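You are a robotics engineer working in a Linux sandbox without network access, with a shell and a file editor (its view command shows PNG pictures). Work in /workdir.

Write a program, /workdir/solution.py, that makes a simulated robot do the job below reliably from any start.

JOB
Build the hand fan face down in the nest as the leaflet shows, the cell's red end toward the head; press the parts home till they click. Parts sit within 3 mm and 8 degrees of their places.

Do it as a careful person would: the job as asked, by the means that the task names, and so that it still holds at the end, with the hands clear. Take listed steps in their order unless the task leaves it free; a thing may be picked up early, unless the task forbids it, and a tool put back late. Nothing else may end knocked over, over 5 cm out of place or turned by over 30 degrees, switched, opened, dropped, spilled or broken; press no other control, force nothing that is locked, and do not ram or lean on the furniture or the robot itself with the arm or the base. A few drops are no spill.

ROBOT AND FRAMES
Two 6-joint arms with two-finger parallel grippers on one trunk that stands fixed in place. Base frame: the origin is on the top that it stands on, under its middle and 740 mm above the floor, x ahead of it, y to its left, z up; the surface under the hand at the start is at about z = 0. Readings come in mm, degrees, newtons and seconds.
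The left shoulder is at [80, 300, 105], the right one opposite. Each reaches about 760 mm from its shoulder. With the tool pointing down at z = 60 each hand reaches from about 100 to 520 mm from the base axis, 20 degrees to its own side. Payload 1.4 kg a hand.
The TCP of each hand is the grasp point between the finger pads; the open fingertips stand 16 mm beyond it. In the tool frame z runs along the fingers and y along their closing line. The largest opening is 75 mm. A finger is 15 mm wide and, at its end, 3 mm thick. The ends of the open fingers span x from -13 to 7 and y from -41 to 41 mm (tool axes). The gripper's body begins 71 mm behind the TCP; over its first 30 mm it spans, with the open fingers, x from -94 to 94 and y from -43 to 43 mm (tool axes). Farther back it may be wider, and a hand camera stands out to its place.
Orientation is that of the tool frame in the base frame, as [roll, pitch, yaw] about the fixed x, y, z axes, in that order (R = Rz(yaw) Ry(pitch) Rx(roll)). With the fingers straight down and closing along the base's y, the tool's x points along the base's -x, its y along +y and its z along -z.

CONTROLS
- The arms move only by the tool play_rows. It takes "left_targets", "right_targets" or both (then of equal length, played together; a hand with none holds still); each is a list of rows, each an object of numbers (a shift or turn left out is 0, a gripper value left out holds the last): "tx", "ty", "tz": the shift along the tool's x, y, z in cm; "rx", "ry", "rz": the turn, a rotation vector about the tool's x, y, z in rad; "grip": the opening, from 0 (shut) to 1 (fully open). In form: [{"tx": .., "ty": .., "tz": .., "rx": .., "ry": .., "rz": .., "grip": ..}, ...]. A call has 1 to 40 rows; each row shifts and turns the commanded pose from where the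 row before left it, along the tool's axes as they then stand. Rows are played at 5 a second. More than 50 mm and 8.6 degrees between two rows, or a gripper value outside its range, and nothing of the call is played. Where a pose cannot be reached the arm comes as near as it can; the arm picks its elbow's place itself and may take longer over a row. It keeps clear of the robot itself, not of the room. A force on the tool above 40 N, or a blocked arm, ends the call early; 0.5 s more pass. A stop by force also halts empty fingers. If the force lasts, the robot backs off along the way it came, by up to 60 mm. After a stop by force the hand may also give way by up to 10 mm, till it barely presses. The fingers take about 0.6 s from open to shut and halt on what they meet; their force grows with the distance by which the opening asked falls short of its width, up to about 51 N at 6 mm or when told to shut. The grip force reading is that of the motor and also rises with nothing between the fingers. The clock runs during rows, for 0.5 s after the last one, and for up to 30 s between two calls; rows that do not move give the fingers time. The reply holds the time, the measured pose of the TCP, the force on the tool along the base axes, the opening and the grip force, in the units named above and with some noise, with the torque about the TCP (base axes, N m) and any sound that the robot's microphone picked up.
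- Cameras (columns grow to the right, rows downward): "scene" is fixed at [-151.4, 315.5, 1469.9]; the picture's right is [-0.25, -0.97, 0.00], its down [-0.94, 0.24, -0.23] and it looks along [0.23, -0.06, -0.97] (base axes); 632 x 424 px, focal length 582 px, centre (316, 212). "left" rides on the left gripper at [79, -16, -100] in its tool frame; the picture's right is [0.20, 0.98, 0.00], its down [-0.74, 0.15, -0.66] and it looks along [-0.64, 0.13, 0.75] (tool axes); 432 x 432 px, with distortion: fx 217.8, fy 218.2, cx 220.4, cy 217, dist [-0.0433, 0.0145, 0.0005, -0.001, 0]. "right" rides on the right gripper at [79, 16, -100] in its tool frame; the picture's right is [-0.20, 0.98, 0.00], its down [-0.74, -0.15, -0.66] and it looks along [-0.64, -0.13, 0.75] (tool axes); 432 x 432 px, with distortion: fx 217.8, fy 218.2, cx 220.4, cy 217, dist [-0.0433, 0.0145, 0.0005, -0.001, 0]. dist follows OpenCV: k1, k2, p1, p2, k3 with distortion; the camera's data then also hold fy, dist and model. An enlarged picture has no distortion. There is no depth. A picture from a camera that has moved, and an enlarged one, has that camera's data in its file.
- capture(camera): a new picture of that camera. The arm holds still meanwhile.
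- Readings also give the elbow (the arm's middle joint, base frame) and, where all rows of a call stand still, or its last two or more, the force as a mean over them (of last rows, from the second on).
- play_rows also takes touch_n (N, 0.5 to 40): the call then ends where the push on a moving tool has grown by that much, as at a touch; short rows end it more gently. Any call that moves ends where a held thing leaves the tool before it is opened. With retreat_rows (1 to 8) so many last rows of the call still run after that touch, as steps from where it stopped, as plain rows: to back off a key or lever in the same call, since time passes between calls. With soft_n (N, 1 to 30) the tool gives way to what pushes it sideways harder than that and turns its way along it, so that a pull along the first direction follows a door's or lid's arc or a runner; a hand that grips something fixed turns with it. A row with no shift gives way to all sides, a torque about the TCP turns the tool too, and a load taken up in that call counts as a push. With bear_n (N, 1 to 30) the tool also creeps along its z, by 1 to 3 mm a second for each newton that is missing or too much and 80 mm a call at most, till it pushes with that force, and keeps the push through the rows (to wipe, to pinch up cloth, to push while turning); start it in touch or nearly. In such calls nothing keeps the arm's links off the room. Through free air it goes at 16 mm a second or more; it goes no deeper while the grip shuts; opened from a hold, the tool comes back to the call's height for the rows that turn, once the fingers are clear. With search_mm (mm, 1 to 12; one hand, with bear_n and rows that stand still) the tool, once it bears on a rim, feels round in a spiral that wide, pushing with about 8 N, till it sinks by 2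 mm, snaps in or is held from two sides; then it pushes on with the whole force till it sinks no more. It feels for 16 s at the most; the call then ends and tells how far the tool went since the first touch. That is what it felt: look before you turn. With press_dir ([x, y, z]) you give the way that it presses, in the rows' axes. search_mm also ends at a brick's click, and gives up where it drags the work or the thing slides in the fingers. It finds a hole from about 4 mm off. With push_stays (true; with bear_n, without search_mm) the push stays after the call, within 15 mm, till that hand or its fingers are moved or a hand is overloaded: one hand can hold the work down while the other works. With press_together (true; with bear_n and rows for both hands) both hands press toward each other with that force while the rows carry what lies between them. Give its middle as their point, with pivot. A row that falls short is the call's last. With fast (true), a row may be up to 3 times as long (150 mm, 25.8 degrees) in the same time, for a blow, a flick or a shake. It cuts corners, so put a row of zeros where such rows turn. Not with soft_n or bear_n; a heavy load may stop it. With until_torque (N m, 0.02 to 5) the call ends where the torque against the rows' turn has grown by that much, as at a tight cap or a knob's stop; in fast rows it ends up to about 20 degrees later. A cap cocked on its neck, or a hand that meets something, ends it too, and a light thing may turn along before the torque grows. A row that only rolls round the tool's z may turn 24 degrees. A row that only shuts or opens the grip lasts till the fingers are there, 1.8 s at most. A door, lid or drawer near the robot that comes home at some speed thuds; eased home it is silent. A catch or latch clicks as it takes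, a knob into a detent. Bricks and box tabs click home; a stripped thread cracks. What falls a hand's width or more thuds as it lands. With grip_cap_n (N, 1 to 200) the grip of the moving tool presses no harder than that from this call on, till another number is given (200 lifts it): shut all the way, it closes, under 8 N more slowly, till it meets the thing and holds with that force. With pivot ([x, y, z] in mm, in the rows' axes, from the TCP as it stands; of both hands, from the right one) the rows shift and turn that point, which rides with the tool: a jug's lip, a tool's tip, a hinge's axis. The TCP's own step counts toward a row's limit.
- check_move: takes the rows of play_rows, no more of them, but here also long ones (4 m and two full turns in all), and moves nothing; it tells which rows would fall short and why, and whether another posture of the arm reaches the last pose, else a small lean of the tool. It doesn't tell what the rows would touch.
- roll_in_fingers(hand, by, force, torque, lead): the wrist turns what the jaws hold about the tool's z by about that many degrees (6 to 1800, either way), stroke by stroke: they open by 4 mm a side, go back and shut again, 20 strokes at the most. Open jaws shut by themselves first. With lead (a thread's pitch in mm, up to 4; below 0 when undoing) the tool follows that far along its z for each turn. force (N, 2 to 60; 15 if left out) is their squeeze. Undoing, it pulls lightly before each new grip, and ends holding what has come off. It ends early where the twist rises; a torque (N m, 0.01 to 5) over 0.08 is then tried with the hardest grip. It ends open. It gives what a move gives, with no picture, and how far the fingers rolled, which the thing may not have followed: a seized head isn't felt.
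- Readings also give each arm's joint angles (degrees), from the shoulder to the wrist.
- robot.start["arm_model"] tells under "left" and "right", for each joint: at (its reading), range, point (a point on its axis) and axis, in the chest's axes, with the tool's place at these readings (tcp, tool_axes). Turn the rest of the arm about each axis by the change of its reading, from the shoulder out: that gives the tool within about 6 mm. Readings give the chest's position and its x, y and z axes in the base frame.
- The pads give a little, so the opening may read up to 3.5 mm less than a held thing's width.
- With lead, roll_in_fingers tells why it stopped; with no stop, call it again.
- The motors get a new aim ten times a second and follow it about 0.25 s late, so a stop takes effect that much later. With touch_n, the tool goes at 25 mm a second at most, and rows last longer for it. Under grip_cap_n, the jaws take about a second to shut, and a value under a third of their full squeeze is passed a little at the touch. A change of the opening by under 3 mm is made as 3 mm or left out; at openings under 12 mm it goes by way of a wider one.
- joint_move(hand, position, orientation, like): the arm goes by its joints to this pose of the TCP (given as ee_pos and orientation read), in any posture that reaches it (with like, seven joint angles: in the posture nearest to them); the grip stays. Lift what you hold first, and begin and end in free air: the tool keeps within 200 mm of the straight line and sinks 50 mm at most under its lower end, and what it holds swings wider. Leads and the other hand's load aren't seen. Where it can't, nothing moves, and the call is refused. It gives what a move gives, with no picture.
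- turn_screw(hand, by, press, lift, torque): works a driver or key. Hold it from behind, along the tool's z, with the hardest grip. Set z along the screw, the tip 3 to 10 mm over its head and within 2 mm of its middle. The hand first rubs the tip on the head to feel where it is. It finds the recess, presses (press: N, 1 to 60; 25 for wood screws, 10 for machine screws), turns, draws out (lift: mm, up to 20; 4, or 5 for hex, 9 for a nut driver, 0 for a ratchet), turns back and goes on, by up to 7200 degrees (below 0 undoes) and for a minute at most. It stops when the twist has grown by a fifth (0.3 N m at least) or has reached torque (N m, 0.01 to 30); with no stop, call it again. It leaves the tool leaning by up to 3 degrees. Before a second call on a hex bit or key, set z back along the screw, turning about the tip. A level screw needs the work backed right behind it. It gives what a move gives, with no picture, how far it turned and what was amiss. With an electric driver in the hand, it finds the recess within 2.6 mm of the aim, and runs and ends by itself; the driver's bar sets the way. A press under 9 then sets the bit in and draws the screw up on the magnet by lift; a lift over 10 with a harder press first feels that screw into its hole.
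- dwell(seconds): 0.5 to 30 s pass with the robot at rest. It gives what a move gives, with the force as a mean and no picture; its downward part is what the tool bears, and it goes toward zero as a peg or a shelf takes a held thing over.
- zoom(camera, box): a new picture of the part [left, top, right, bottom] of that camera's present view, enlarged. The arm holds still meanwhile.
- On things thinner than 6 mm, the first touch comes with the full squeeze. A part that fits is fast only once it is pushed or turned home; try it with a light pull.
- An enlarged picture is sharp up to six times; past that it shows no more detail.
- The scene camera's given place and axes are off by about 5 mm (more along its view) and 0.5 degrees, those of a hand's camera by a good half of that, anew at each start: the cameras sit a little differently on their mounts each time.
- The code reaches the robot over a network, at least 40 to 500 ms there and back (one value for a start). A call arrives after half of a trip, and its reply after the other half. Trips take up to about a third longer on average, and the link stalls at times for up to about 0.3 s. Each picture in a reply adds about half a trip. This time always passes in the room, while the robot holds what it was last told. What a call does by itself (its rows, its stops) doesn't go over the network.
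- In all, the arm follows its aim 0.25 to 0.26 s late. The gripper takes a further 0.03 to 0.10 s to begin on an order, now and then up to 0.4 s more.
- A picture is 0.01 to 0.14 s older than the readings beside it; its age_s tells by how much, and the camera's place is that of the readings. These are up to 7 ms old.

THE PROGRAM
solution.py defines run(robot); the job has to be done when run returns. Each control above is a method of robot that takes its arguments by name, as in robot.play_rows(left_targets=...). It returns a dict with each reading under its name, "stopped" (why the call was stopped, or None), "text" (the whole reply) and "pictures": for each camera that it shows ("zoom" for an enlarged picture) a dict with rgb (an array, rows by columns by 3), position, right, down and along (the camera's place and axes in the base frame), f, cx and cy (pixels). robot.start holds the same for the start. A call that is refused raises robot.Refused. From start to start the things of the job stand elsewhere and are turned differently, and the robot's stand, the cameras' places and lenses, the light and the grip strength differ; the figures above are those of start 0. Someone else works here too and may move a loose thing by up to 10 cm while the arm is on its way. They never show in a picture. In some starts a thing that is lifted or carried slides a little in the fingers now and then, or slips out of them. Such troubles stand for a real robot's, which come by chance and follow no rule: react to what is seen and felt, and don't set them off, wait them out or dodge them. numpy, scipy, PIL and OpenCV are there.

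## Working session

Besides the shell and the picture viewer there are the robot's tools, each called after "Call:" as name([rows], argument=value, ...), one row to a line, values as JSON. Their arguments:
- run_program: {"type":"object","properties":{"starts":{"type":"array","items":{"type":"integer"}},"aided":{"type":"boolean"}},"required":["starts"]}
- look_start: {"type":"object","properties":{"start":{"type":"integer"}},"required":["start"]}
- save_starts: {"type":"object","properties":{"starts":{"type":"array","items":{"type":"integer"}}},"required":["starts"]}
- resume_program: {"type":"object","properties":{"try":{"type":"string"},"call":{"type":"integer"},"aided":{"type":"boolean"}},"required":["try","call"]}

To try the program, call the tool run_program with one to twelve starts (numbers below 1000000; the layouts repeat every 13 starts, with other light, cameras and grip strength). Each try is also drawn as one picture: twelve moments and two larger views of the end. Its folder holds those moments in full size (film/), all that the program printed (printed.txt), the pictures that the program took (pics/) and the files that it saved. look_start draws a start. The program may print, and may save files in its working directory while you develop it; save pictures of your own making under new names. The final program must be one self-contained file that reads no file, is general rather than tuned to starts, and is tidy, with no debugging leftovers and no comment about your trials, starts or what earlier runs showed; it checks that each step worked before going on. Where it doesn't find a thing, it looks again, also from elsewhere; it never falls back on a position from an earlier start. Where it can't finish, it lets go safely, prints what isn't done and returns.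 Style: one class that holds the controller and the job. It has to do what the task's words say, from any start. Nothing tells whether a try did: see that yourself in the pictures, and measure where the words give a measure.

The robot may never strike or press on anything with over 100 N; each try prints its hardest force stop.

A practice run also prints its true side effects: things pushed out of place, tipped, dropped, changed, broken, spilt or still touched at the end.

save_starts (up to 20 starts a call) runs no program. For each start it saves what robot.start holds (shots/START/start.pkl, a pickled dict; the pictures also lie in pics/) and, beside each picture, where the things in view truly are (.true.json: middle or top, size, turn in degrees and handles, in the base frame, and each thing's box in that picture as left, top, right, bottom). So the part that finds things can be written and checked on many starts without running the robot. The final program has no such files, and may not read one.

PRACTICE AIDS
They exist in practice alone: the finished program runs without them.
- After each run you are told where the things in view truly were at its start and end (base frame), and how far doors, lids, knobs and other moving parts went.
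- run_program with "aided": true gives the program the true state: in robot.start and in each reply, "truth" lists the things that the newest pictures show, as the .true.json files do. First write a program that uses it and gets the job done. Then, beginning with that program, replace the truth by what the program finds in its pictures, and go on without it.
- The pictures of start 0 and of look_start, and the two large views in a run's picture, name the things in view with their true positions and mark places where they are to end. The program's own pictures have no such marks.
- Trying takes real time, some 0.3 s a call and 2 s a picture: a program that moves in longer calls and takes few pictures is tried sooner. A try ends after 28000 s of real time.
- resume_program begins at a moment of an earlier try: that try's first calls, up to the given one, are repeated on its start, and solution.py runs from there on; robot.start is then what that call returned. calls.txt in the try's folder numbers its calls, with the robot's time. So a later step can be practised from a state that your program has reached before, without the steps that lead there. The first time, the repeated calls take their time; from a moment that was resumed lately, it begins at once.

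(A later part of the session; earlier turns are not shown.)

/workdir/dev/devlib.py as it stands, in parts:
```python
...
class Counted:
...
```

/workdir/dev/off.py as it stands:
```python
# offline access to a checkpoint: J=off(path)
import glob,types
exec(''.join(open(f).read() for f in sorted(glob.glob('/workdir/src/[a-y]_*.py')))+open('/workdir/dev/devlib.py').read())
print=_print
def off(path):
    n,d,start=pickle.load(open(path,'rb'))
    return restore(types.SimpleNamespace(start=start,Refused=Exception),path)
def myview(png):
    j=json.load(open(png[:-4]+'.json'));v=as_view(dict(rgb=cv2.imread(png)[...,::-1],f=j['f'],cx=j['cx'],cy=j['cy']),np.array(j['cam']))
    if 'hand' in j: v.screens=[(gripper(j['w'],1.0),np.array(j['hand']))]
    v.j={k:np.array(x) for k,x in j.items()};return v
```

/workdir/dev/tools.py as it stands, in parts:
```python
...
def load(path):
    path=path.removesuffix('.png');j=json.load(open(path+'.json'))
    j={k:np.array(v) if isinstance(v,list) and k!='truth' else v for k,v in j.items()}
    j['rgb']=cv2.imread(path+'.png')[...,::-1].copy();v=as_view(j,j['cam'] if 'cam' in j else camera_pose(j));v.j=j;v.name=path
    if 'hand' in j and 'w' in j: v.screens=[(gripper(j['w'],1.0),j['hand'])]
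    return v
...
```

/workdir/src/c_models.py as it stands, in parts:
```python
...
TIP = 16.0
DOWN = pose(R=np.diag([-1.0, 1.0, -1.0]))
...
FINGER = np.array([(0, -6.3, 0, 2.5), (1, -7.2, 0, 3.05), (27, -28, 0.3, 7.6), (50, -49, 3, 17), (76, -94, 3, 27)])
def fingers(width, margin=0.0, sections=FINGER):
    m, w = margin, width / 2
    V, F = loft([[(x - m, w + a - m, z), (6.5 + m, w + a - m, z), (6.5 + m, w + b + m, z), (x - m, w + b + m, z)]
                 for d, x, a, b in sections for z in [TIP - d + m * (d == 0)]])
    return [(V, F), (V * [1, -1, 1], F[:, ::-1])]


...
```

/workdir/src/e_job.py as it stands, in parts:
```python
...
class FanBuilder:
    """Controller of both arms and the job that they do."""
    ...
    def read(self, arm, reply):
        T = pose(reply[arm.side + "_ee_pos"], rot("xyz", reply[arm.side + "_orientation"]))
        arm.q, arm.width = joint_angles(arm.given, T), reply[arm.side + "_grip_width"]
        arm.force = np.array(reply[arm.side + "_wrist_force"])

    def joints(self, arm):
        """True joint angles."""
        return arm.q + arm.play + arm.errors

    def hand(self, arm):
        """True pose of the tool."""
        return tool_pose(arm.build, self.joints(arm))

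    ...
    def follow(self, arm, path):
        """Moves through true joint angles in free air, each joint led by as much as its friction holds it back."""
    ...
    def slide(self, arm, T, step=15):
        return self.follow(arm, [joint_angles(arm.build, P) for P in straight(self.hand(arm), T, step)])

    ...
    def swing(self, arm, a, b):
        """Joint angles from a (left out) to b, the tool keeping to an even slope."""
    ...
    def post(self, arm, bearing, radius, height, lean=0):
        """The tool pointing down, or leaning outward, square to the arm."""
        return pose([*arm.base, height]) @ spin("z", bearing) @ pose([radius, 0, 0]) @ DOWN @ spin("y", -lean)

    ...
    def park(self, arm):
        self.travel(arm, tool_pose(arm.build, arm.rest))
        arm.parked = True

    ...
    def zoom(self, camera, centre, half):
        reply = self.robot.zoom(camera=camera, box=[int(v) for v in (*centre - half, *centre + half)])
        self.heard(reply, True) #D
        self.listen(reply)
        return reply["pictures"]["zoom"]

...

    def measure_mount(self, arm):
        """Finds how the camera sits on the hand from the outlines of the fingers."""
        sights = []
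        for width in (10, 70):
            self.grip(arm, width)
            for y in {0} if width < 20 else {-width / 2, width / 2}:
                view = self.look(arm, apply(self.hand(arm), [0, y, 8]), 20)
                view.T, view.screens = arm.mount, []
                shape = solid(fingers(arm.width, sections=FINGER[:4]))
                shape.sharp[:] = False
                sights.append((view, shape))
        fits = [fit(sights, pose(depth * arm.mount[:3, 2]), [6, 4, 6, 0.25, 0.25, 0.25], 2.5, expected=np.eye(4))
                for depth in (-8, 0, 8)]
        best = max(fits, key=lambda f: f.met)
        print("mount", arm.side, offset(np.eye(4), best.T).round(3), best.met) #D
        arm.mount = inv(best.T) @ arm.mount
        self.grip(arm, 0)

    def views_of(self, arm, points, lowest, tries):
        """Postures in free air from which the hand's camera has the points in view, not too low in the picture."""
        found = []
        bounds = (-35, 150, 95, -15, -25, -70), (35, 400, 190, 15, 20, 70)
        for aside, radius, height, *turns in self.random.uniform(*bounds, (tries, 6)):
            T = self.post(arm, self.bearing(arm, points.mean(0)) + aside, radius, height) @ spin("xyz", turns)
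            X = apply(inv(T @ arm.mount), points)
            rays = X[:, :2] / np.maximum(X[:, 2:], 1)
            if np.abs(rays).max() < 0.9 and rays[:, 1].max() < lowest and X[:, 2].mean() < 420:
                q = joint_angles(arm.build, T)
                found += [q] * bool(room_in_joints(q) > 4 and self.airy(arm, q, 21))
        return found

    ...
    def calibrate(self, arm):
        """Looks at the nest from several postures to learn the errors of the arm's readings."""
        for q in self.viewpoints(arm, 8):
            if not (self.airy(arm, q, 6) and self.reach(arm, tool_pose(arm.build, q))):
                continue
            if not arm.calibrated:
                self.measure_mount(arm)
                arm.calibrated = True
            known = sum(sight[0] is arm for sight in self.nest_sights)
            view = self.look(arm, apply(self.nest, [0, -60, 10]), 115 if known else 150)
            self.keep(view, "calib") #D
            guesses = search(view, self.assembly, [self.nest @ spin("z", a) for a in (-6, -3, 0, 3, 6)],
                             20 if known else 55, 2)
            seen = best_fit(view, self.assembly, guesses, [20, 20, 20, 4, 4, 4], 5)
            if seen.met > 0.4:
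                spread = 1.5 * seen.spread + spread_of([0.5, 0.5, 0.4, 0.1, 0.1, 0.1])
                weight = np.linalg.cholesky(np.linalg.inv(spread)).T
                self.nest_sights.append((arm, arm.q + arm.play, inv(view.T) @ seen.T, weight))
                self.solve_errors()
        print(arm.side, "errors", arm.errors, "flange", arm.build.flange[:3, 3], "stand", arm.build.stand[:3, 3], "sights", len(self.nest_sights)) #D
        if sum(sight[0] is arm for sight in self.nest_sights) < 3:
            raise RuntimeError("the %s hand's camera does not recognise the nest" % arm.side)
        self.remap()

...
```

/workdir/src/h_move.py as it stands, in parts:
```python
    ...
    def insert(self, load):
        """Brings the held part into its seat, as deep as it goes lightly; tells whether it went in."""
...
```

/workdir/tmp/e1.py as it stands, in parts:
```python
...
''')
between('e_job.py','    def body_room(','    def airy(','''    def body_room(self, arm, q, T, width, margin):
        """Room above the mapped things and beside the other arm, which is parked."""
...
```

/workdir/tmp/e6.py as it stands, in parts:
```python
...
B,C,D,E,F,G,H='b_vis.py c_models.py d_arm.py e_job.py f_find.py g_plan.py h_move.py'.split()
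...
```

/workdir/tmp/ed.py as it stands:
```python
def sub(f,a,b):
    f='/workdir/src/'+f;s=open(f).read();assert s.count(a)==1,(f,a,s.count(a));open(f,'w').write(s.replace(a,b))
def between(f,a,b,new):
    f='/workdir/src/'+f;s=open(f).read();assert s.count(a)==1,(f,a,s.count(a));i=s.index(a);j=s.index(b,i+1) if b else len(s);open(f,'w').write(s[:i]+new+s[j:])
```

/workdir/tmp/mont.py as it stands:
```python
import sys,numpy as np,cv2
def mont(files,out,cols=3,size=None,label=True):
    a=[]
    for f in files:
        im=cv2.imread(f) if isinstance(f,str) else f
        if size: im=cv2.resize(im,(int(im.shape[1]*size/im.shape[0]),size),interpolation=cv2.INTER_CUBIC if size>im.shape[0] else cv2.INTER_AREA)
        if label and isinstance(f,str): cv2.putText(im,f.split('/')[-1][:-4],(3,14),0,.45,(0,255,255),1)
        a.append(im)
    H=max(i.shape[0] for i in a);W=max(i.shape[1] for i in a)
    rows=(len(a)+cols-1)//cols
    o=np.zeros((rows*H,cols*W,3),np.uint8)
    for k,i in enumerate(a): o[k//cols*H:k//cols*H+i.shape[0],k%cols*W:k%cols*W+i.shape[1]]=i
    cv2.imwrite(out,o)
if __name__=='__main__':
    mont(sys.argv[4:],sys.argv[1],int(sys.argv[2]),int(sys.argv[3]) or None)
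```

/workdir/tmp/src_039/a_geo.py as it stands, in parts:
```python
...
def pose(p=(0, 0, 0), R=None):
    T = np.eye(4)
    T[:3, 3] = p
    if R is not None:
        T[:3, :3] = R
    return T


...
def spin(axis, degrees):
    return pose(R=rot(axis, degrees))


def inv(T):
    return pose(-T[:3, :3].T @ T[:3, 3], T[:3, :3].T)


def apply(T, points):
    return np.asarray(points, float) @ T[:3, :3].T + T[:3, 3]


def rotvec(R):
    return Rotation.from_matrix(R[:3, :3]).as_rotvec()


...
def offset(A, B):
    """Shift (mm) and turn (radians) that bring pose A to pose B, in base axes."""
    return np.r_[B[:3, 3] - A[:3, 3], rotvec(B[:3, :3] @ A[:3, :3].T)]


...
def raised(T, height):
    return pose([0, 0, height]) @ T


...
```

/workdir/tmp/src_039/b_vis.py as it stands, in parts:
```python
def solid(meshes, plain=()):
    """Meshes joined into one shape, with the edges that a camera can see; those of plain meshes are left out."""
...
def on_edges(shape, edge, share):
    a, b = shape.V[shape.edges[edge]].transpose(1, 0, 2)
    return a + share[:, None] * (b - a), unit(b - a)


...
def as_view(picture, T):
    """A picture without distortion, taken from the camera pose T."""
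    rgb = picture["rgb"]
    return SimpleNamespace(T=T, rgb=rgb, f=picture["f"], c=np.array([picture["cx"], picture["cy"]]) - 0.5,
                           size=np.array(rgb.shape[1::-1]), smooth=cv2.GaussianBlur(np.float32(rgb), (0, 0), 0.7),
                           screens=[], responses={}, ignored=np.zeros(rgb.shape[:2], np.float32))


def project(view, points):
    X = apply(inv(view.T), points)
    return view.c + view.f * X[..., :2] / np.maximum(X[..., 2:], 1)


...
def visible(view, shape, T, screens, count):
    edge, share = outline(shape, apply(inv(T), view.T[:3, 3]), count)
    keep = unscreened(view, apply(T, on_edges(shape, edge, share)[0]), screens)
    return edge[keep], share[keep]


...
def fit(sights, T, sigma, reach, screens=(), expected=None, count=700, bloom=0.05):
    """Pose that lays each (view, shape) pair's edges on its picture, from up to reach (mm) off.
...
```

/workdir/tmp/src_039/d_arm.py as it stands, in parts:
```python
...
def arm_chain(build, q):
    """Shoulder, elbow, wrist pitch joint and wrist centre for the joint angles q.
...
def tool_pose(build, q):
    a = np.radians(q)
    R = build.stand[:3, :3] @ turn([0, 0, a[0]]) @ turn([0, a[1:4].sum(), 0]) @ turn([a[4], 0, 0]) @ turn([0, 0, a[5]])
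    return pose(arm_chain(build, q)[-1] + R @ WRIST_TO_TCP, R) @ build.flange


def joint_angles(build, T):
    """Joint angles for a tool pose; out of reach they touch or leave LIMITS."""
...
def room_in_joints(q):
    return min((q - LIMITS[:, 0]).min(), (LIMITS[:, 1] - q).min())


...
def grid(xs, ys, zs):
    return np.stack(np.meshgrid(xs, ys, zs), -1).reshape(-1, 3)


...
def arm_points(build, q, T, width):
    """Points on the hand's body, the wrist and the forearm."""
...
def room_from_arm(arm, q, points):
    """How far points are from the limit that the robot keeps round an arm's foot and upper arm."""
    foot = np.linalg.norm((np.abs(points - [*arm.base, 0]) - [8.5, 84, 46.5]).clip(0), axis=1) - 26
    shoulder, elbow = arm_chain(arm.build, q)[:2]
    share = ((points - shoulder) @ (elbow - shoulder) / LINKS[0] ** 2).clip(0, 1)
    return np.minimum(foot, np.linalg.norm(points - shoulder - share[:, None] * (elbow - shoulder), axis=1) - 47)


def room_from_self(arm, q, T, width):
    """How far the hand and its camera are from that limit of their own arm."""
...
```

View /workdir/tmp/m.png

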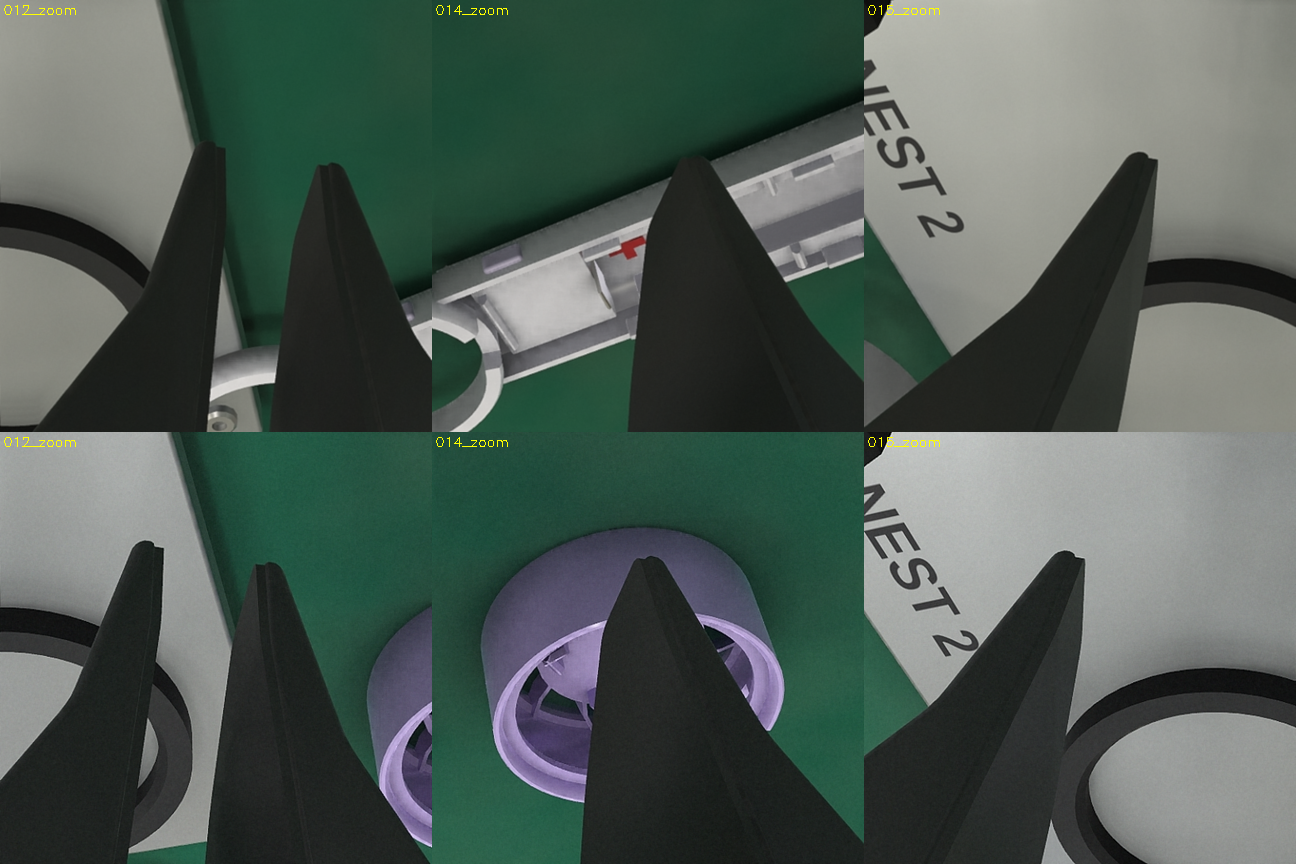

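```bash
cd /workdir && python3 - <<'E'
import sys,re;sys.path.insert(0,'tmp')
from ed import *
between('e_job.py','    def measure_mount(','    def views_of','''    def measure_mount(self, arm):
        """Finds how the camera sits on the hand from the outlines of the fingers; tells whether they were clear."""
        sights = []
        for width in (10, 70):
            self.grip(arm, width)
            for y in {0} if width < 20 else {-width / 2, width / 2}:
                view = self.look(arm, apply(self.hand(arm), [0, y, 8]), 20)
                view.T, view.screens = arm.mount, []
                shape = solid(fingers(arm.width, sections=FINGER[:4]))
                shape.sharp[:] = False
                sights.append((view, shape))
        self.grip(arm, 0)
        for shift in sorted(grid(range(-8, 9, 4), range(-8, 9, 4), [0]), key=np.linalg.norm):
            fits = [fit(sights, pose(arm.mount[:3, :3] @ (shift + [0, 0, depth])), [6, 6, 6, 0.25, 0.25, 0.25], 2.5,
                        expected=np.eye(4)) for depth in (-8, 0, 8)]
            best = max(fits, key=lambda f: f.met)
            print("mount", arm.side, offset(np.eye(4), best.T).round(3), best.met) #D
            if best.met > 0.48:
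                arm.mount = inv(best.T) @ arm.mount
                return True
        return False

''')
sub('e_job.py','''            if not arm.calibrated:
                self.measure_mount(arm)
                arm.calibrated = True
''','''            arm.calibrated = arm.calibrated or self.measure_mount(arm)
            if not arm.calibrated:
                continue
''')
E
cat > tmp/mt.py <<'E'
import sys,time;exec(open('/workdir/dev/off.py').read())
for d in sys.argv[1:]:
    J=off(glob.glob(d+'/cp_*ready.pk')[0])
    js=[(f,json.load(open(f))) for f in sorted(glob.glob(d+'/pics/*zoom.json'))]
    for side,first in zip([a.side for a in J.arms],(2,13)):
        arm=next(a for a in J.arms if a.side==side);arm.mount=arm.given_mount
        it=iter(js[first:first+3])
        def look(arm,*a):
            f,j=next(it);pic=dict(rgb=cv2.imread(f[:-4]+'png')[...,::-1],f=j['f'],cx=j['cx'],cy=j['cy']);return as_view(pic,np.eye(4))
        def grip(arm,w): arm.width=w
        J.look,J.grip=look,grip;t=time.time();print(d,J.measure_mount(arm),round(time.time()-t,1))
E
python3 -c "
import json;print(json.load(open('/workdir/runs/039_start34/pics/012_zoom.json')))"; python3 tmp/mt.py runs/039_start34 runs/036_start22 runs/039_start35
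```

```text
{'position': [151.1, 253.3, 199.3], 'right': [0.1828, 0.9817, 0.0531], 'down': [0.6767, -0.1649, 0.7175], 'along': [0.7132, -0.0952, -0.6945], 'f': 1301.1, 'cx': 218.1, 'cy': 330.0, 'age_s': 0.053}
mount left [ 0.67  0.22  1.72  0.   -0.   -0.  ] 0.1057870008220744
mount left [ 0.46 -0.29  6.03  0.   -0.    0.  ] 0.10602235562593193
mount left [ 4.57 -3.22 -2.5   0.   -0.   -0.  ] 0.11894768978960055
mount left [-4.15  5.34  2.55 -0.   -0.01 -0.  ] 0.522988518147164
runs/039_start34 True 1.4
mount right [-1.08 -2.13  0.21 -0.   -0.    0.01] 0.5913233195540033
runs/039_start34 True 0.3
mount left [ 1.8  -1.43 -6.   -0.01 -0.   -0.01] 0.6278595046059067
runs/036_start22 True 0.4
mount right [ 1.55  2.27 -5.16 -0.    0.    0.  ] 0.08474474755890653
mount right [-6.02  1.35 10.04  0.    0.   -0.  ] 0.13186832214188357
mount right [ 3.83 -2.27 -1.28 -0.    0.   -0.  ] 0.08502594074155327
mount right [-6.51  3.6  -0.21 -0.   -0.    0.  ] 0.3556422839243145
mount right [-12.44  -1.43   1.91  -0.    -0.    -0.  ] 0.1079960478229586
mount right [ 3.6  -2.95  3.42  0.    0.   -0.  ] 0.09828112932779719
mount right [-3.87  3.53  2.3  -0.    0.   -0.  ] 0.17821316358989575
mount right [-3.01 -2.85 -3.35  0.   -0.   -0.  ] 0.06979867501070246
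mount right [-6.51  3.6  -0.21 -0.   -0.    0.  ] 0.3553194613460039
mount right [-2.17  3.47  4.39 -0.   -0.   -0.  ] 0.1662571920309533
mount right [ 6.3  -7.25  0.18 -0.    0.    0.  ] 0.05522495885828348
mount right [-5.66  4.12 -1.41 -0.   -0.01  0.  ] 0.36394111719847305
mount right [  3.92   0.95 -15.42  -0.    -0.     0.  ] 0.09801005605959283
mount right [ 3.52 -2.89  3.27  0.   -0.   -0.  ] 0.09830731546079052
mount right [1.01 3.68 8.89 0.   0.   0.  ] 0.16001724022696015
mount right [ 5.39 -6.67  0.49  0.    0.    0.  ] 0.06100343451143572
mount right [ 5.51  8.56 -9.54  0.    0.   -0.  ] 0.1502309784080744
mount right [-0.75 -8.85 -2.54 -0.   -0.   -0.  ] 0.05958463755949874
mount right [-5.81  4.05 -1.25 -0.   -0.01  0.  ] 0.3590846579851691
mount right [-3.67 -2.91 -6.22 -0.   -0.    0.  ] 0.06622448182240277
mount right [-6.51  3.6  -0.21 -0.   -0.    0.  ] 0.3555944280221813
mount right [ 7.14 -6.1   0.71 -0.   -0.   -0.  ] 0.060216598473511684
mount right [ 6.87  8.25 -6.16  0.    0.    0.  ] 0.1185738785655461
mount right [-1.88 -8.44 -5.01 -0.   -0.    0.  ] 0.05654978522033987
mount right [-6.51  3.6  -0.2  -0.   -0.    0.  ] 0.3544315622291778
runs/036_start22 False 7.5
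mount left [-0.31 -2.05  0.7   0.01  0.   -0.  ] 0.6211795734030903
runs/039_start35 True 0.4
mount right [ 1.07 -0.48 -3.25  0.    0.    0.  ] 0.5788177133109075
runs/039_start35 True 0.4
```

```bash
cd /workdir/runs/036_start22 && python3 ../../tmp/mont.py /workdir/tmp/m.png 4 380 $(ls pics/*zoom.png | sed -n 14,17p)
```

```text
(no output)
```

View /workdir/tmp/m.png

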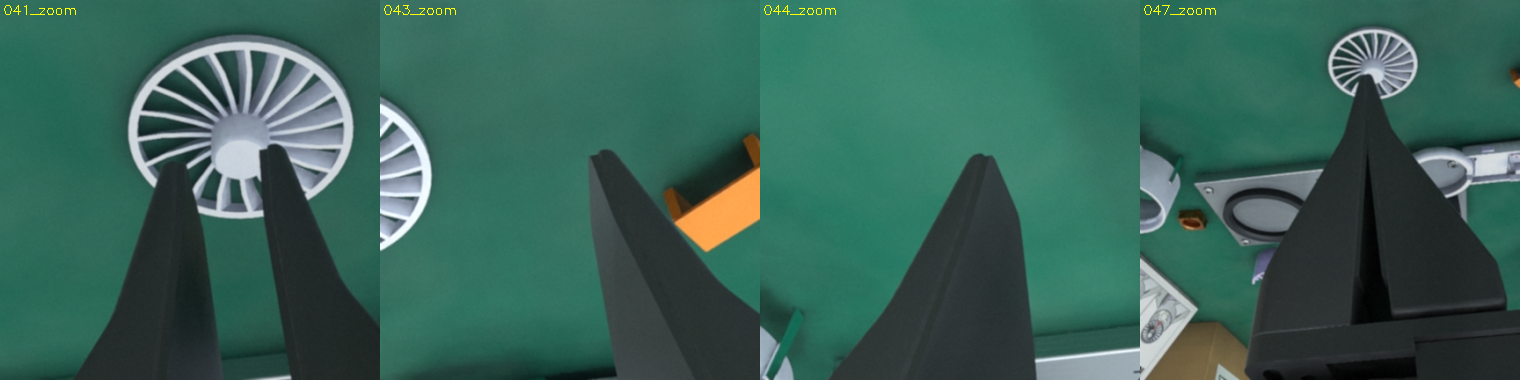

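```bash
cd /workdir && cat > tmp/mt2.py <<'E'
import sys,time;exec(open('/workdir/dev/off.py').read())
d='runs/036_start22'
J=off(glob.glob(d+'/cp_*ready.pk')[0]);arm=J.arms[1]
js=[(f,json.load(open(f))) for f in sorted(glob.glob(d+'/pics/*zoom.json'))][13:16]
sights=[]
for (f,j),w in zip(js,(10,70,70)):
    v=as_view(dict(rgb=cv2.imread(f[:-4]+'png')[...,::-1],f=j['f'],cx=j['cx'],cy=j['cy']),arm.given_mount);sh=solid(fingers(w,sections=FINGER[:4]));sh.sharp[:]=False;sights.append((v,sh))
T=pose([-6.5,3.6,-.2])
for sr in (.25,.5,1):
  for dz in (-12,-8,-4,0,4,8,12):
    r=fit(sights,pose(dz*arm.given_mount[:3,2])@T,[6,6,6,sr,sr,sr],1.5,expected=np.eye(4));print(sr,dz,offset(np.eye(4),r.T)*[1,1,1,57,57,57],round(r.met,2))
r=fit(sights,T,[6,6,6,.25,.25,.25],1.5,expected=np.eye(4))
ims=[]
for v,sh in sights:
    im=v.rgb[...,::-1].copy();e,s=visible(v,sh,r.T,(),500)
    for p in project(v,apply(r.T,on_edges(sh,e,s)[0])): cv2.circle(im,tuple(np.int32(p)),1,(0,0,255),-1)
    ims.append(im)
cv2.imwrite('tmp/m.png',np.hstack(ims))
E
python3 tmp/mt2.py; sed -n 36,42p runs/036_start22/calls.txt
```

```text
0.25 -12 [-6.51  3.6  -0.2  -0.11 -0.22  0.05] 0.35
0.25 -8 [-6.51  3.6  -0.2  -0.11 -0.22  0.05] 0.35
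0.25 -4 [-6.51  3.6  -0.2  -0.11 -0.22  0.05] 0.35
0.25 0 [-6.51  3.6  -0.21 -0.11 -0.22  0.04] 0.35
0.25 4 [-6.51  3.6  -0.21 -0.11 -0.22  0.04] 0.35
0.25 8 [-6.51  3.6  -0.21 -0.11 -0.22  0.04] 0.35
0.25 12 [-6.51  3.6  -0.2  -0.11 -0.22  0.04] 0.35
0.5 -12 [-6.52  3.6  -0.22 -0.13 -0.37  0.06] 0.36
0.5 -8 [-6.52  3.6  -0.22 -0.13 -0.37  0.05] 0.36
0.5 -4 [-6.52  3.6  -0.22 -0.13 -0.37  0.06] 0.36
0.5 0 [-6.51  3.6  -0.24 -0.14 -0.38  0.04] 0.36
0.5 4 [-6.51  3.6  -0.24 -0.14 -0.38  0.04] 0.36
0.5 8 [-6.51  3.59 -0.23 -0.14 -0.38  0.04] 0.36
0.5 12 [-6.51  3.59 -0.23 -0.14 -0.38  0.04] 0.36
1 -12 [-6.52  3.59 -0.25 -0.15 -0.46  0.04] 0.36
1 -8 [-6.52  3.58 -0.24 -0.15 -0.45  0.02] 0.36
1 -4 [-6.52  3.59 -0.24 -0.15 -0.45  0.02] 0.36
1 0 [-6.51  3.6  -0.27 -0.16 -0.46  0.04] 0.36
1 4 [-6.51  3.6  -0.29 -0.16 -0.47  0.05] 0.36
1 8 [-6.52  3.6  -0.26 -0.16 -0.46  0.04] 0.36
1 12 [-6.52  3.59 -0.24 -0.16 -0.45  0.02] 0.36
36 64.5 s play_rows
37 64.7 s zoom
38 67.6 s play_rows
39 67.9 s zoom
40 71.1 s play_rows
41 71.3 s zoom
42 75.3 s play_rows
```

View /workdir/tmp/m.png

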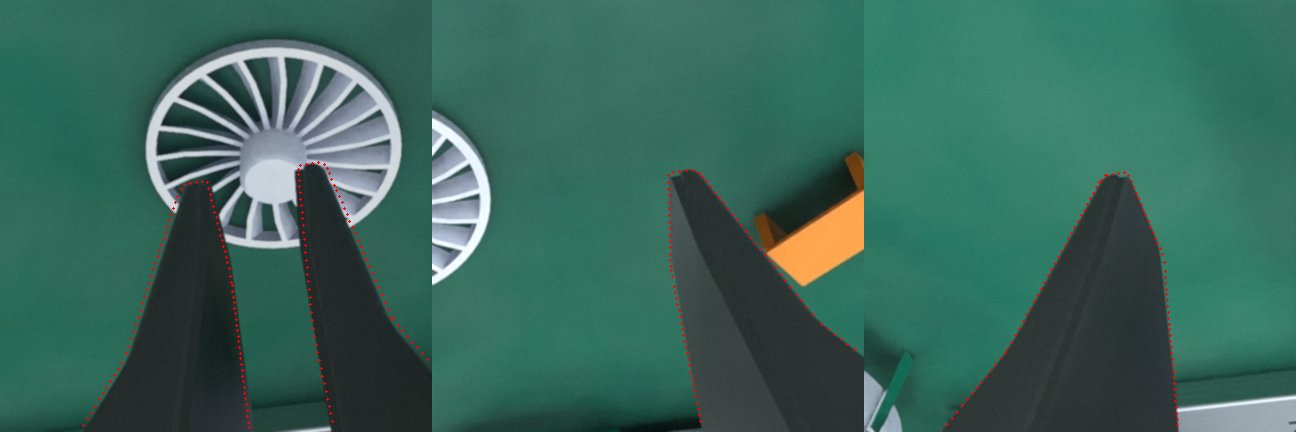

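```bash
cd /workdir && python3 - <<'E'
import sys,re;sys.path.insert(0,'tmp')
from ed import *
between('e_job.py','        for shift in sorted(grid(range(-8, 9, 4)','    def views_of','''        fits = []
        for shift in sorted(grid(range(-8, 9, 4), range(-8, 9, 4), [0]), key=np.linalg.norm):
            fits += [fit(sights, pose(arm.mount[:3, :3] @ (shift + [0, 0, depth])), [6, 6, 6, 0.25, 0.25, 0.25], 2.5,
                         expected=np.eye(4)) for depth in (-8, 0, 8)]
            best = max(fits, key=lambda f: f.met)
            if best.met > 0.5:
                break
        print("mount", arm.side, offset(np.eye(4), best.T).round(3), best.met) #D
        if best.met > 0.35:
            arm.mount = inv(best.T) @ arm.mount
        return best.met > 0.35

''')
E
sed -n '/plan motor/,$p' runs/039_start25/log.txt | grep -v settle | cut -c1-330 | head -40; ls runs/039_start25/cp*
```

```text
plan motor right relay 0.09 31
  sight [-1.21  2.58  0.39  0.19  0.26  0.09] 0.68 r 488.75 free z 0.85
  #221  right hand out of reach, approached as far as the arm can: row 1 (row 1: the arm would meet the robot's body; short by 8.0 mm and 1.0 degrees)
  grip 13.9 15 off [-1.21 -0.13 -0.65] [-1.11 -0.13 -0.56]
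  #231  right hand out of reach, approached as far as the arm can: row 1 (row 1: the arm would meet the robot's body; short by 6.0 mm and 0.0 degrees)
  in hand [-0.6   0.23  0.    0.03  0.73 -0.24] 0.6 32.31 0.64 36.0 
  #233  right hand out of reach, approached as far as the arm can: row 1 (row 1: the arm would meet the robot's body; short by 25.0 mm and 1.0 degrees)
TROUBLE the right arm was stopped on its way
== checkpoint 233 trouble t 641 cpu 61
  #234  right hand out of reach, approached as far as the arm can: row 1 (row 1: the arm would meet the robot's body; short by 26.0 mm and 1.0 degrees)
TROUBLE the right arm was stopped on its way
== checkpoint 234 trouble t 644 cpu 62
  #235  right hand out of reach, approached as far as the arm can: row 1 (row 1: the arm would meet the robot's body; short by 25.0 mm and 1.0 degrees)
TROUBLE the right arm was stopped on its way
== checkpoint 235 trouble t 647 cpu 62
  #236  right hand out of reach, approached as far as the arm can: row 1 (row 1: the arm would meet the robot's body; short by 24.0 mm and 1.0 degrees)
TROUBLE the right arm was stopped on its way
== checkpoint 236 trouble t 650 cpu 63
  #237  right hand out of reach, approached as far as the arm can: row 1 (row 1: the arm would meet the robot's body; short by 25.0 mm and 1.0 degrees)
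TROUBLE the right arm was stopped on its way
== checkpoint 237 trouble t 653 cpu 63
  #238  right hand out of reach, approached as far as the arm can: row 1 (row 1: the arm would meet the robot's body; short by 25.0 mm and 1.0 degrees)
TROUBLE the right arm was stopped on its way
== checkpoint 238 trouble t 656 cpu 64
  #239  right hand out of reach, approached as far as the arm can: row 1 (row 1: the arm would meet the robot's body; short by 25.0 mm and 1.0 degrees)
TROUBLE the right arm was stopped on its way
== checkpoint 239 trouble t 659 cpu 64
  #240  right hand out of reach, approached as far as the arm can: row 1 (row 1: the arm would meet the robot's body; short by 24.0 mm and 1.0 degrees)
TROUBLE the right arm was stopped on its way
== checkpoint 240 trouble t 662 cpu 65
Stopped: the right arm was stopped on its way.
  #241  right hand out of reach, approached as far as the arm can: row 1 (row 1: the arm would meet the robot's body; short by 26.0 mm and 1.0 degrees)
The right hand is not clear: the right arm was stopped on its way.
Not built in: motor, rotor, frame, driver board, cell, cell clamp, wire loop, back shell, grille, trim ring.
runs/039_start25/cp_0051_ready.pk
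runs/039_start25/cp_0105_surveyed.pk
runs/039_start25/cp_0117_over_front_housing.pk
runs/039_start25/cp_0139_built_front_housing.pk
runs/039_start25/cp_0153_over_cooler_tile.pk
runs/039_start25/cp_0168_built_cooler_tile.pk
runs/039_start25/cp_0181_over_heat_sink.pk
runs/039_start25/cp_0214_built_heat_sink.pk
runs/039_start25/cp_0233_trouble.pk
runs/039_start25/cp_0234_trouble.pk
runs/039_start25/cp_0235_trouble.pk
runs/039_start25/cp_0236_trouble.pk
runs/039_start25/cp_0237_trouble.pk
runs/039_start25/cp_0238_trouble.pk
runs/039_start25/cp_0239_trouble.pk
runs/039_start25/cp_0240_trouble.pk
```

View /workdir/runs/039_start25/film.png

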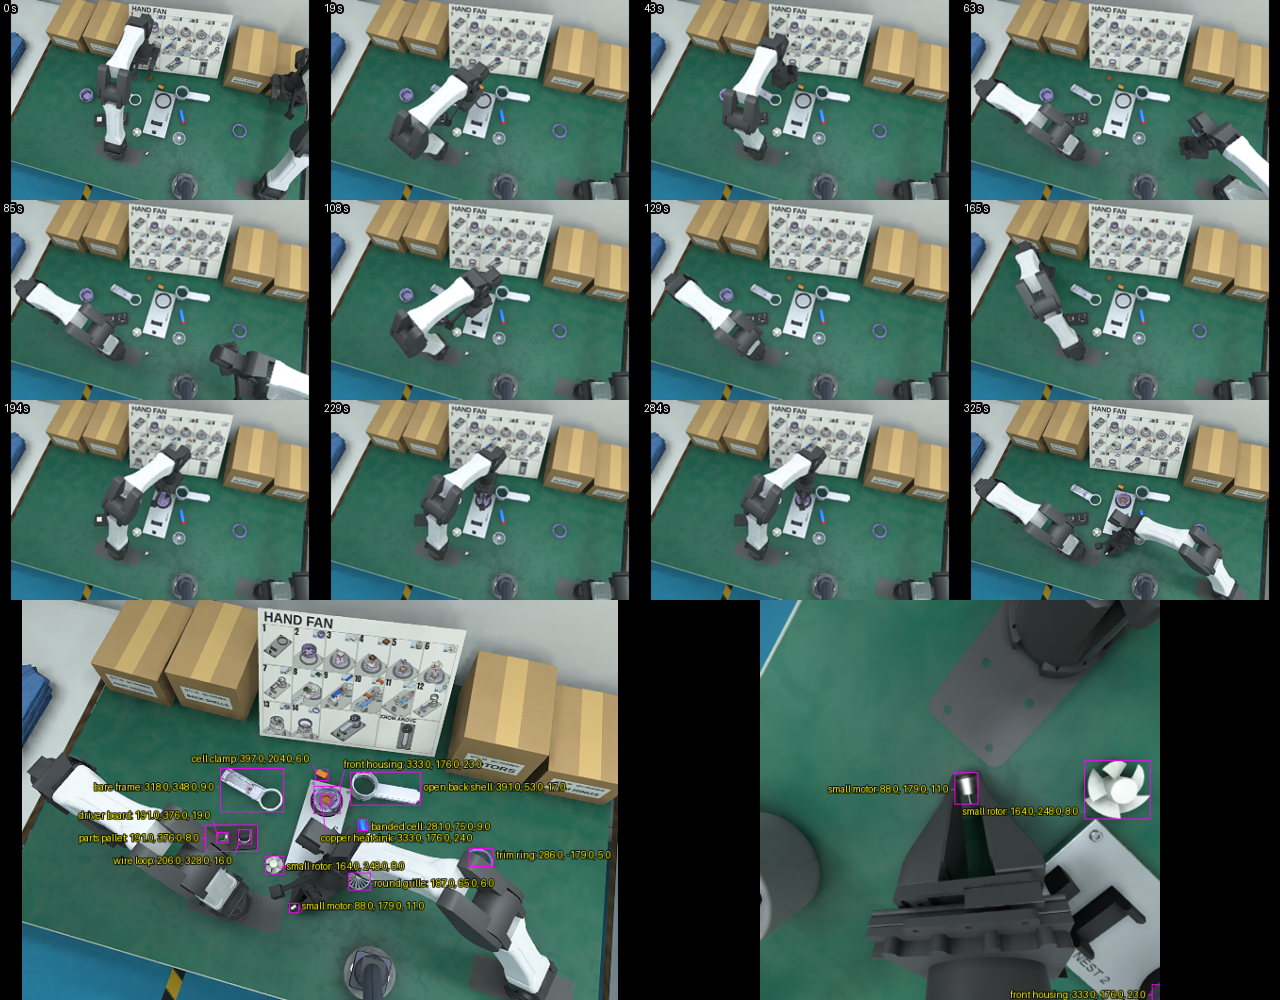

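```bash
cd /workdir && cat > tmp/t.py <<'E'
exec(open('/workdir/dev/off.py').read())
J=off('runs/039_start25/cp_0233_trouble.pk')
R=next(a for a in J.arms if a.side=='right');L=next(a for a in J.arms if a.side=='left')
print('q',R.q,'left q',L.q,'rest',L.rest)
T=tool_pose(R.given,R.q);print(T.round(2));print('chain',arm_chain(R.given,R.q));print('left chain',arm_chain(L.given,L.q))
print('cam',apply(T,[79,16,-100]),'body corners',apply(T,grid([-94,8],[-44,44],[-60,-95])))
for dz in (0,10,20,40):
    P=raised(T,dz);q=joint_angles(R.given,P);pts=arm_points(R.given,q,P,14)
    r=room_from_arm(L,L.q,pts);print(dz,'other',r.min().round(1),pts[r.argmin()],'self',room_from_self(R,q,P,14).round(1),'axis',np.linalg.norm(pts[:,:2],axis=1).min().round(),pts[np.linalg.norm(pts[:,:2],axis=1).argmin()],q)
E
python3 tmp/t.py; grep -h "would meet\|can't take\|at its end" runs/03[69]_*/log.txt | cut -c1-160 | sort | uniq -c | sort -rn | head -40; grep -c "would meet" runs/03[69]_*/log.txt | grep -v ':0'
```

```text
q [ 72.24  35.7   91.45  41.26 -30.16 116.67] left q [ 74.15  -5.57 109.3   74.92  -1.16  -2.65] rest [ 75.    -6.14 109.26  76.88  -0.    -0.  ]
[[ -0.63   0.65  -0.43  89.8 ]
 [  0.57   0.76   0.32 178.4 ]
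 [  0.53  -0.04  -0.85  29.2 ]
 [  0.     0.     0.     1.  ]]
chain [[  66.1  -280.95  105.  ]
 [ 113.09 -134.24  319.39]
 [ 183.71   86.25  219.24]
 [ 188.24  100.4   146.75]]
left chain [[ 65.46 319.24 105.  ]
 [ 58.47 294.6  367.75]
 [127.35 537.27 367.87]
 [127.82 538.94 293.89]]
cam [ 93.04 203.59 155.1 ] body corners [[145.86  72.47  32.03]
 [160.75  61.32  61.68]
 [ 81.68 130.46  86.08]
 [ 96.57 119.31 115.73]
 [203.09 139.21  28.39]
 [217.99 128.06  58.03]
 [138.91 197.2   82.44]
 [153.8  186.05 112.08]]
0 other 32.9 [ 86.03 235.8  151.85] self 263.3 axis 112.0 [111.84  -9.37 254.69] [ 72.24  35.7   91.45  41.26 -30.16 116.67]
10 other 32.0 [ 86.03 235.8  161.85] self 260.1 axis 112.0 [111.36 -10.89 260.82] [ 72.24  34.85  90.4   43.16 -30.16 116.67]
20 other 31.2 [ 86.03 235.8  171.85] self 256.9 axis 112.0 [110.9  -12.31 266.84] [ 72.24  34.07  89.25  45.09 -30.16 116.67]
40 other 29.6 [ 86.03 235.8  191.85] self 250.2 axis 111.0 [110.1  -14.81 278.57] [ 72.24  32.7   86.67  49.04 -30.16 116.67]
      1   #591  left hand out of reach, approached as far as the arm can: row 1 (row 1: the arm would meet the robot's body; short by 4.0 mm and 1.0 degrees)
      1   #588  left hand out of reach, approached as far as the arm can: row 2 (row 2: the arm would meet the robot's body; short by 4.0 mm and 0.0 degrees)
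      1   #455  left hand out of reach, approached as far as the arm can: row 3 (row 3: joint 4 at its end (1 is at the shoulder); short by 7.0 mm and 0.0 degrees)
      1   #276  left hand out of reach, approached as far as the arm can: row 1 (row 1: the arm would meet the robot's body; short by 7.0 mm and 0.0 degrees)
      1   #241  right hand out of reach, approached as far as the arm can: row 1 (row 1: the arm would meet the robot's body; short by 26.0 mm and 1.0 degrees)
      1   #240  right hand out of reach, approached as far as the arm can: row 1 (row 1: the arm would meet the robot's body; short by 24.0 mm and 1.0 degrees)
      1   #239  right hand out of reach, approached as far as the arm can: row 1 (row 1: the arm would meet the robot's body; short by 25.0 mm and 1.0 degrees)
      1   #238  right hand out of reach, approached as far as the arm can: row 1 (row 1: the arm would meet the robot's body; short by 25.0 mm and 1.0 degrees)
      1   #237  right hand out of reach, approached as far as the arm can: row 1 (row 1: the arm would meet the robot's body; short by 25.0 mm and 1.0 degrees)
      1   #236  right hand out of reach, approached as far as the arm can: row 1 (row 1: the arm would meet the robot's body; short by 24.0 mm and 1.0 degrees)
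      1   #235  right hand out of reach, approached as far as the arm can: row 1 (row 1: the arm would meet the robot's body; short by 25.0 mm and 1.0 degrees)
      1   #234  right hand out of reach, approached as far as the arm can: row 1 (row 1: the arm would meet the robot's body; short by 26.0 mm and 1.0 degrees)
      1   #233  right hand out of reach, approached as far as the arm can: row 1 (row 1: the arm would meet the robot's body; short by 25.0 mm and 1.0 degrees)
      1   #231  right hand out of reach, approached as far as the arm can: row 1 (row 1: the arm would meet the robot's body; short by 6.0 mm and 0.0 degrees)
      1   #221  right hand out of reach, approached as far as the arm can: row 1 (row 1: the arm would meet the robot's body; short by 8.0 mm and 1.0 degrees)
      1   #130  right hand out of reach, approached as far as the arm can: row 32 (row 32: the arm can't take that pose from this posture; short by 11.0 mm and 2.0 degr
runs/039_start25/log.txt:11
runs/039_start36/log.txt:3
```

```bash
cd /workdir && ls runs/024* runs/025* | head -30; tail -32 runs/025*/solution.py | cut -c1-220; python3 - <<'E'
import pickle,glob
d=pickle.load(open(glob.glob('/workdir/runs/025*/checks.pk')[0],'rb'));print(len(d));print(d[0]);print([x[-1] for x in d[1:12]])
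E
```

```text
runs/024_start8:
calls.txt
checks.pk
film
film.png
pics
printed.txt
solution.py

runs/025_start8:
calls.txt
checks.pk
film
film.png
pics
printed.txt
solution.py
    os.makedirs('ov',exist_ok=True);cv2.imwrite('ov/%04d_%s.jpg'%(self.robot.n,name.replace(' ','_')),im)
FanBuilder.drawn=drawn
T0=time.time()
FanBuilder.keep,FanBuilder.heard,FanBuilder.checkpoint=keep,heard,checkpoint
def restore(robot,path):
    n,d,start=pickle.load(open(path,'rb'));R=Counted(robot,n);R.start=start;J=FanBuilder(R);J.__dict__.update(d)
    for n,p in J.things.items(): vars(p).update(J.notes[n])
    for A in J.arms:
        if A.load: A.load.part=J.things[A.load.part.name]
    J.assembly=joined([(nest() if k=='nest' else J.things[k].shape,T) for k,T in J.built.items()]);J.remap();return J
def run(robot):
    J=restore(robot,'/workdir/runs/023_start8/cp_0358_built_driver_board.pk')
    A=J.arms[0]
    J.grip(A,27)
    J.travel(A,J.post(A,0,230,110))
    rng=np.random.default_rng(2);out=[]
    T0=tool_pose(A.given,A.q+A.lead)
    while len(out)<1200:
        b,r,z,yaw,ly,lx=rng.uniform((-85,60,18,-120,-38,-20),(85,170,130,120,38,20))
        if rng.random()<.7: z=rng.uniform(18,50)
        if rng.random()<.5: lx=0
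        T=J.post(A,b,r,z)@spin('z',yaw)@pose([0,0,TIP])@spin('yx',[ly,lx])@pose([0,0,-TIP])
        q=joint_angles(A.given,T)
        if room_in_joints(q)<1: continue
        mid=T.copy();mid[:3,3]=J.post(A,b,260,90)[:3,3]
        if room_in_joints(joint_angles(A.given,mid))<1: continue
        P=[T0,J.post(A,b/2,260,90),J.post(A,b,260,90),mid,T]
        rows=[dict(zip(("tx","ty","tz","rx","ry","rz"),np.r_[D[:3,3]/10,rotvec(D)].tolist())) for a,b in zip(P,P[1:]) for D in [inv(a)@b]]
        try: t=robot.check_move(left_targets=rows)['text']
        except robot.Refused as e: t='REF '+str(e)
        out.append((q,T,t))
    pickle.dump(out,open('checks.pk','wb'))
1200
(array([ -1.7336031 , -34.70552925, 154.47498282,  64.14890153,
         6.52603656, -58.92435948]), array([[-5.33820964e-01, -8.42586243e-01, -7.12993735e-02,
         1.31405037e+02],
       [-8.35169712e-01,  5.38561438e-01, -1.11548780e-01,
         2.41361954e+02],
       [ 1.32388560e-01,  0.00000000e+00, -9.91197896e-01,
         1.96238584e+01],
       [ 0.00000000e+00,  0.00000000e+00,  0.00000000e+00,
         1.00000000e+00]]), "left hand would fall short: row 4 (row 4: the arm would meet the robot's body; short by 21.0 mm and 0.0 degrees; no clear posture reaches the last pose from here; it does with the tool turned by [8.0, 13.0, -2.0] degrees about the base axes)")
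['every row is in reach', "left hand would fall short: row 4 (row 4: the arm would meet the robot's body; short by 32.0 mm and 0.0 degrees; no clear posture reaches the last pose from here)", 'every row is in reach', "left hand would fall short: row 4 (row 4: the arm would meet the robot's body; short by 18.0 mm and 0.0 degrees; no clear posture reaches the last pose from here; it does with the tool turned by [-2.0, 13.0, 8.0] degrees about the base axes)", 'every row is in reach', 'every row is in reach', 'every row is in reach', "left hand would fall short: row 4 (row 4: the arm would meet the robot's body; short by 52.0 mm and 0.0 degrees; no clear posture reaches the last pose from here)", "left hand would fall short: row 4 (row 4: the arm would meet the robot's body; short by 43.0 mm and 0.0 degrees; no clear posture reaches the last pose from here)", "left hand would fall short: row 4 (row 4: the arm would meet the robot's body; short by 56.0 mm and 0.0 degrees; no clear posture reaches the last pose from here)", "left hand would fall short: row 4 (row 4: the arm would meet the robot's body; short by 7.0 mm and 0.0 degrees; no clear posture reaches the last pose from here; it does with the tool turned by [-9.0, -9.0, -7.0] degrees about the base axes)"]
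```

```bash
cd /workdir && cat > tmp/body.py <<'E'
def run(robot):
    J=FanBuilder(Counted(robot));L,A=J.arms
    for arm in J.arms:
        J.slide(arm,J.post(arm,0,185,130),30);arm.parked=True
    J.park(L);J.grip(A,20)
    J.follow(A,J.swing(A,J.joints(A),joint_angles(A.build,J.post(A,45,300,150))))
    rng=np.random.default_rng(2);out=[]
    for rad in (200,340):
        J.slide(L,J.post(L,75,rad,130));n=0
        T0=tool_pose(A.given,A.q+A.lead)
        while n<550:
            x,y,z,yaw,ly,lx=rng.uniform((-30,60,5,-180,-45,-25),(230,300,110,180,45,25))
            if n%5==0: x,y=rng.uniform((-60,-120),(150,120))
            if rng.random()<.6: z=rng.uniform(5,40)
            if rng.random()<.5: lx=0
            T=pose([x,y,z])@spin('z',yaw)@DOWN@spin('yx',[ly,lx])@pose([0,0,-TIP])
            q=joint_angles(A.given,T)
            if room_in_joints(q)<1: continue
            pts=np.vstack([arm_points(A.given,q,T,20),[x,y,z]])
            if pts[:,2].min()<0: continue
            r=min(room_from_arm(L,L.q,pts).min(),np.linalg.norm(pts[:,:2],axis=1).min()-60)
            if not -5<r<65: continue
            q0=joint_angles(A.given,T0);q1=q.copy();q1[0]=q0[0]
            P=[T0,tool_pose(A.given,(q0+q1)/2),tool_pose(A.given,q1),T]
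            rows=[dict(zip(("tx","ty","tz","rx","ry","rz"),np.r_[D[:3,3]/10,rotvec(D)].tolist())) for a,b in zip(P,P[1:]) for D in [inv(a)@b]]
            try: t=robot.check_move(right_targets=rows)['text']
            except robot.Refused as e: t='REF '+str(e)
            out.append((q,T,L.q.copy(),t));n+=1
    pickle.dump(out,open('checks.pk','wb'))
E
./mk tmp/body.py
```

```text
built
```

Call:
run_program(starts=[25])

```text
start 25: the program ran to its end; ended at 104 s after 1107 calls; force stops 0; side effects: none; picture: runs/045_start25/film.png
truly, at the start (base frame, mm): front housing middle [267.0, 520.0, 13.0], turned -61.0 degrees; ceramic cooler tile middle [175.0, 423.0, 16.0], turned -71.0 degrees; round grille middle [187.0, 65.0, 6.0], turned -134.0 degrees; copper heat sink middle [430.0, 269.0, 5.0], turned -170.0 degrees; small motor middle [89.0, 179.0, 8.0], turned 52.0 degrees; small rotor middle [164.0, 248.0, 8.0], turned -164.0 degrees; bare frame middle [318.0, 348.0, 9.0], turned 164.0 degrees; banded cell middle [281.0, 75.0, 9.0], turned 115.0 degrees; cell clamp middle [397.0, 204.0, 6.0], turned 77.0 degrees; open back shell middle [391.0, 53.0, 17.0], turned 7.0 degrees; trim ring middle [286.0, -179.0, 5.0], turned 127.0 degrees; hand fan leaflet middle [581.0, 179.0, 133.0], turned -83.0 degrees; carton of trim rings middle [599.0, -345.0, 55.0], turned -88.0 degrees; carton of rotors middle [593.0, -155.0, 85.0], turned -89.0 degrees; parts pallet middle [191.0, 376.0, 8.0], turned -71.0 degrees; carton of back shells middle [599.0, 505.0, 70.0], turned -91.0 degrees
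truly, at the end (base frame, mm): front housing middle [267.0, 520.0, 13.0], turned -61.0 degrees; ceramic cooler tile middle [175.0, 423.0, 16.0], turned -71.0 degrees; round grille middle [187.0, 65.0, 6.0], turned -134.0 degrees; copper heat sink middle [430.0, 269.0, 5.0], turned -170.0 degrees; small motor middle [89.0, 179.0, 8.0], turned 52.0 degrees; small rotor middle [164.0, 248.0, 8.0], turned -164.0 degrees; bare frame middle [318.0, 348.0, 9.0], turned 164.0 degrees; driver board middle [191.0, 376.0, 19.0], turned -71.0 degrees; banded cell middle [281.0, 75.0, 9.0], turned 115.0 degrees; cell clamp middle [397.0, 204.0, 6.0], turned 77.0 degrees; wire loop middle [206.0, 328.0, 16.0], turned -71.0 degrees; open back shell middle [391.0, 53.0, 17.0], turned 7.0 degrees; trim ring middle [286.0, -179.0, 5.0], turned 127.0 degrees; parts pallet middle [191.0, 376.0, 8.0], turned -71.0 degrees; carton of rotors middle [593.0, -155.0, 85.0], turned -89.0 degrees; hand fan leaflet middle [581.0, 179.0, 133.0], turned -83.0 degrees
```

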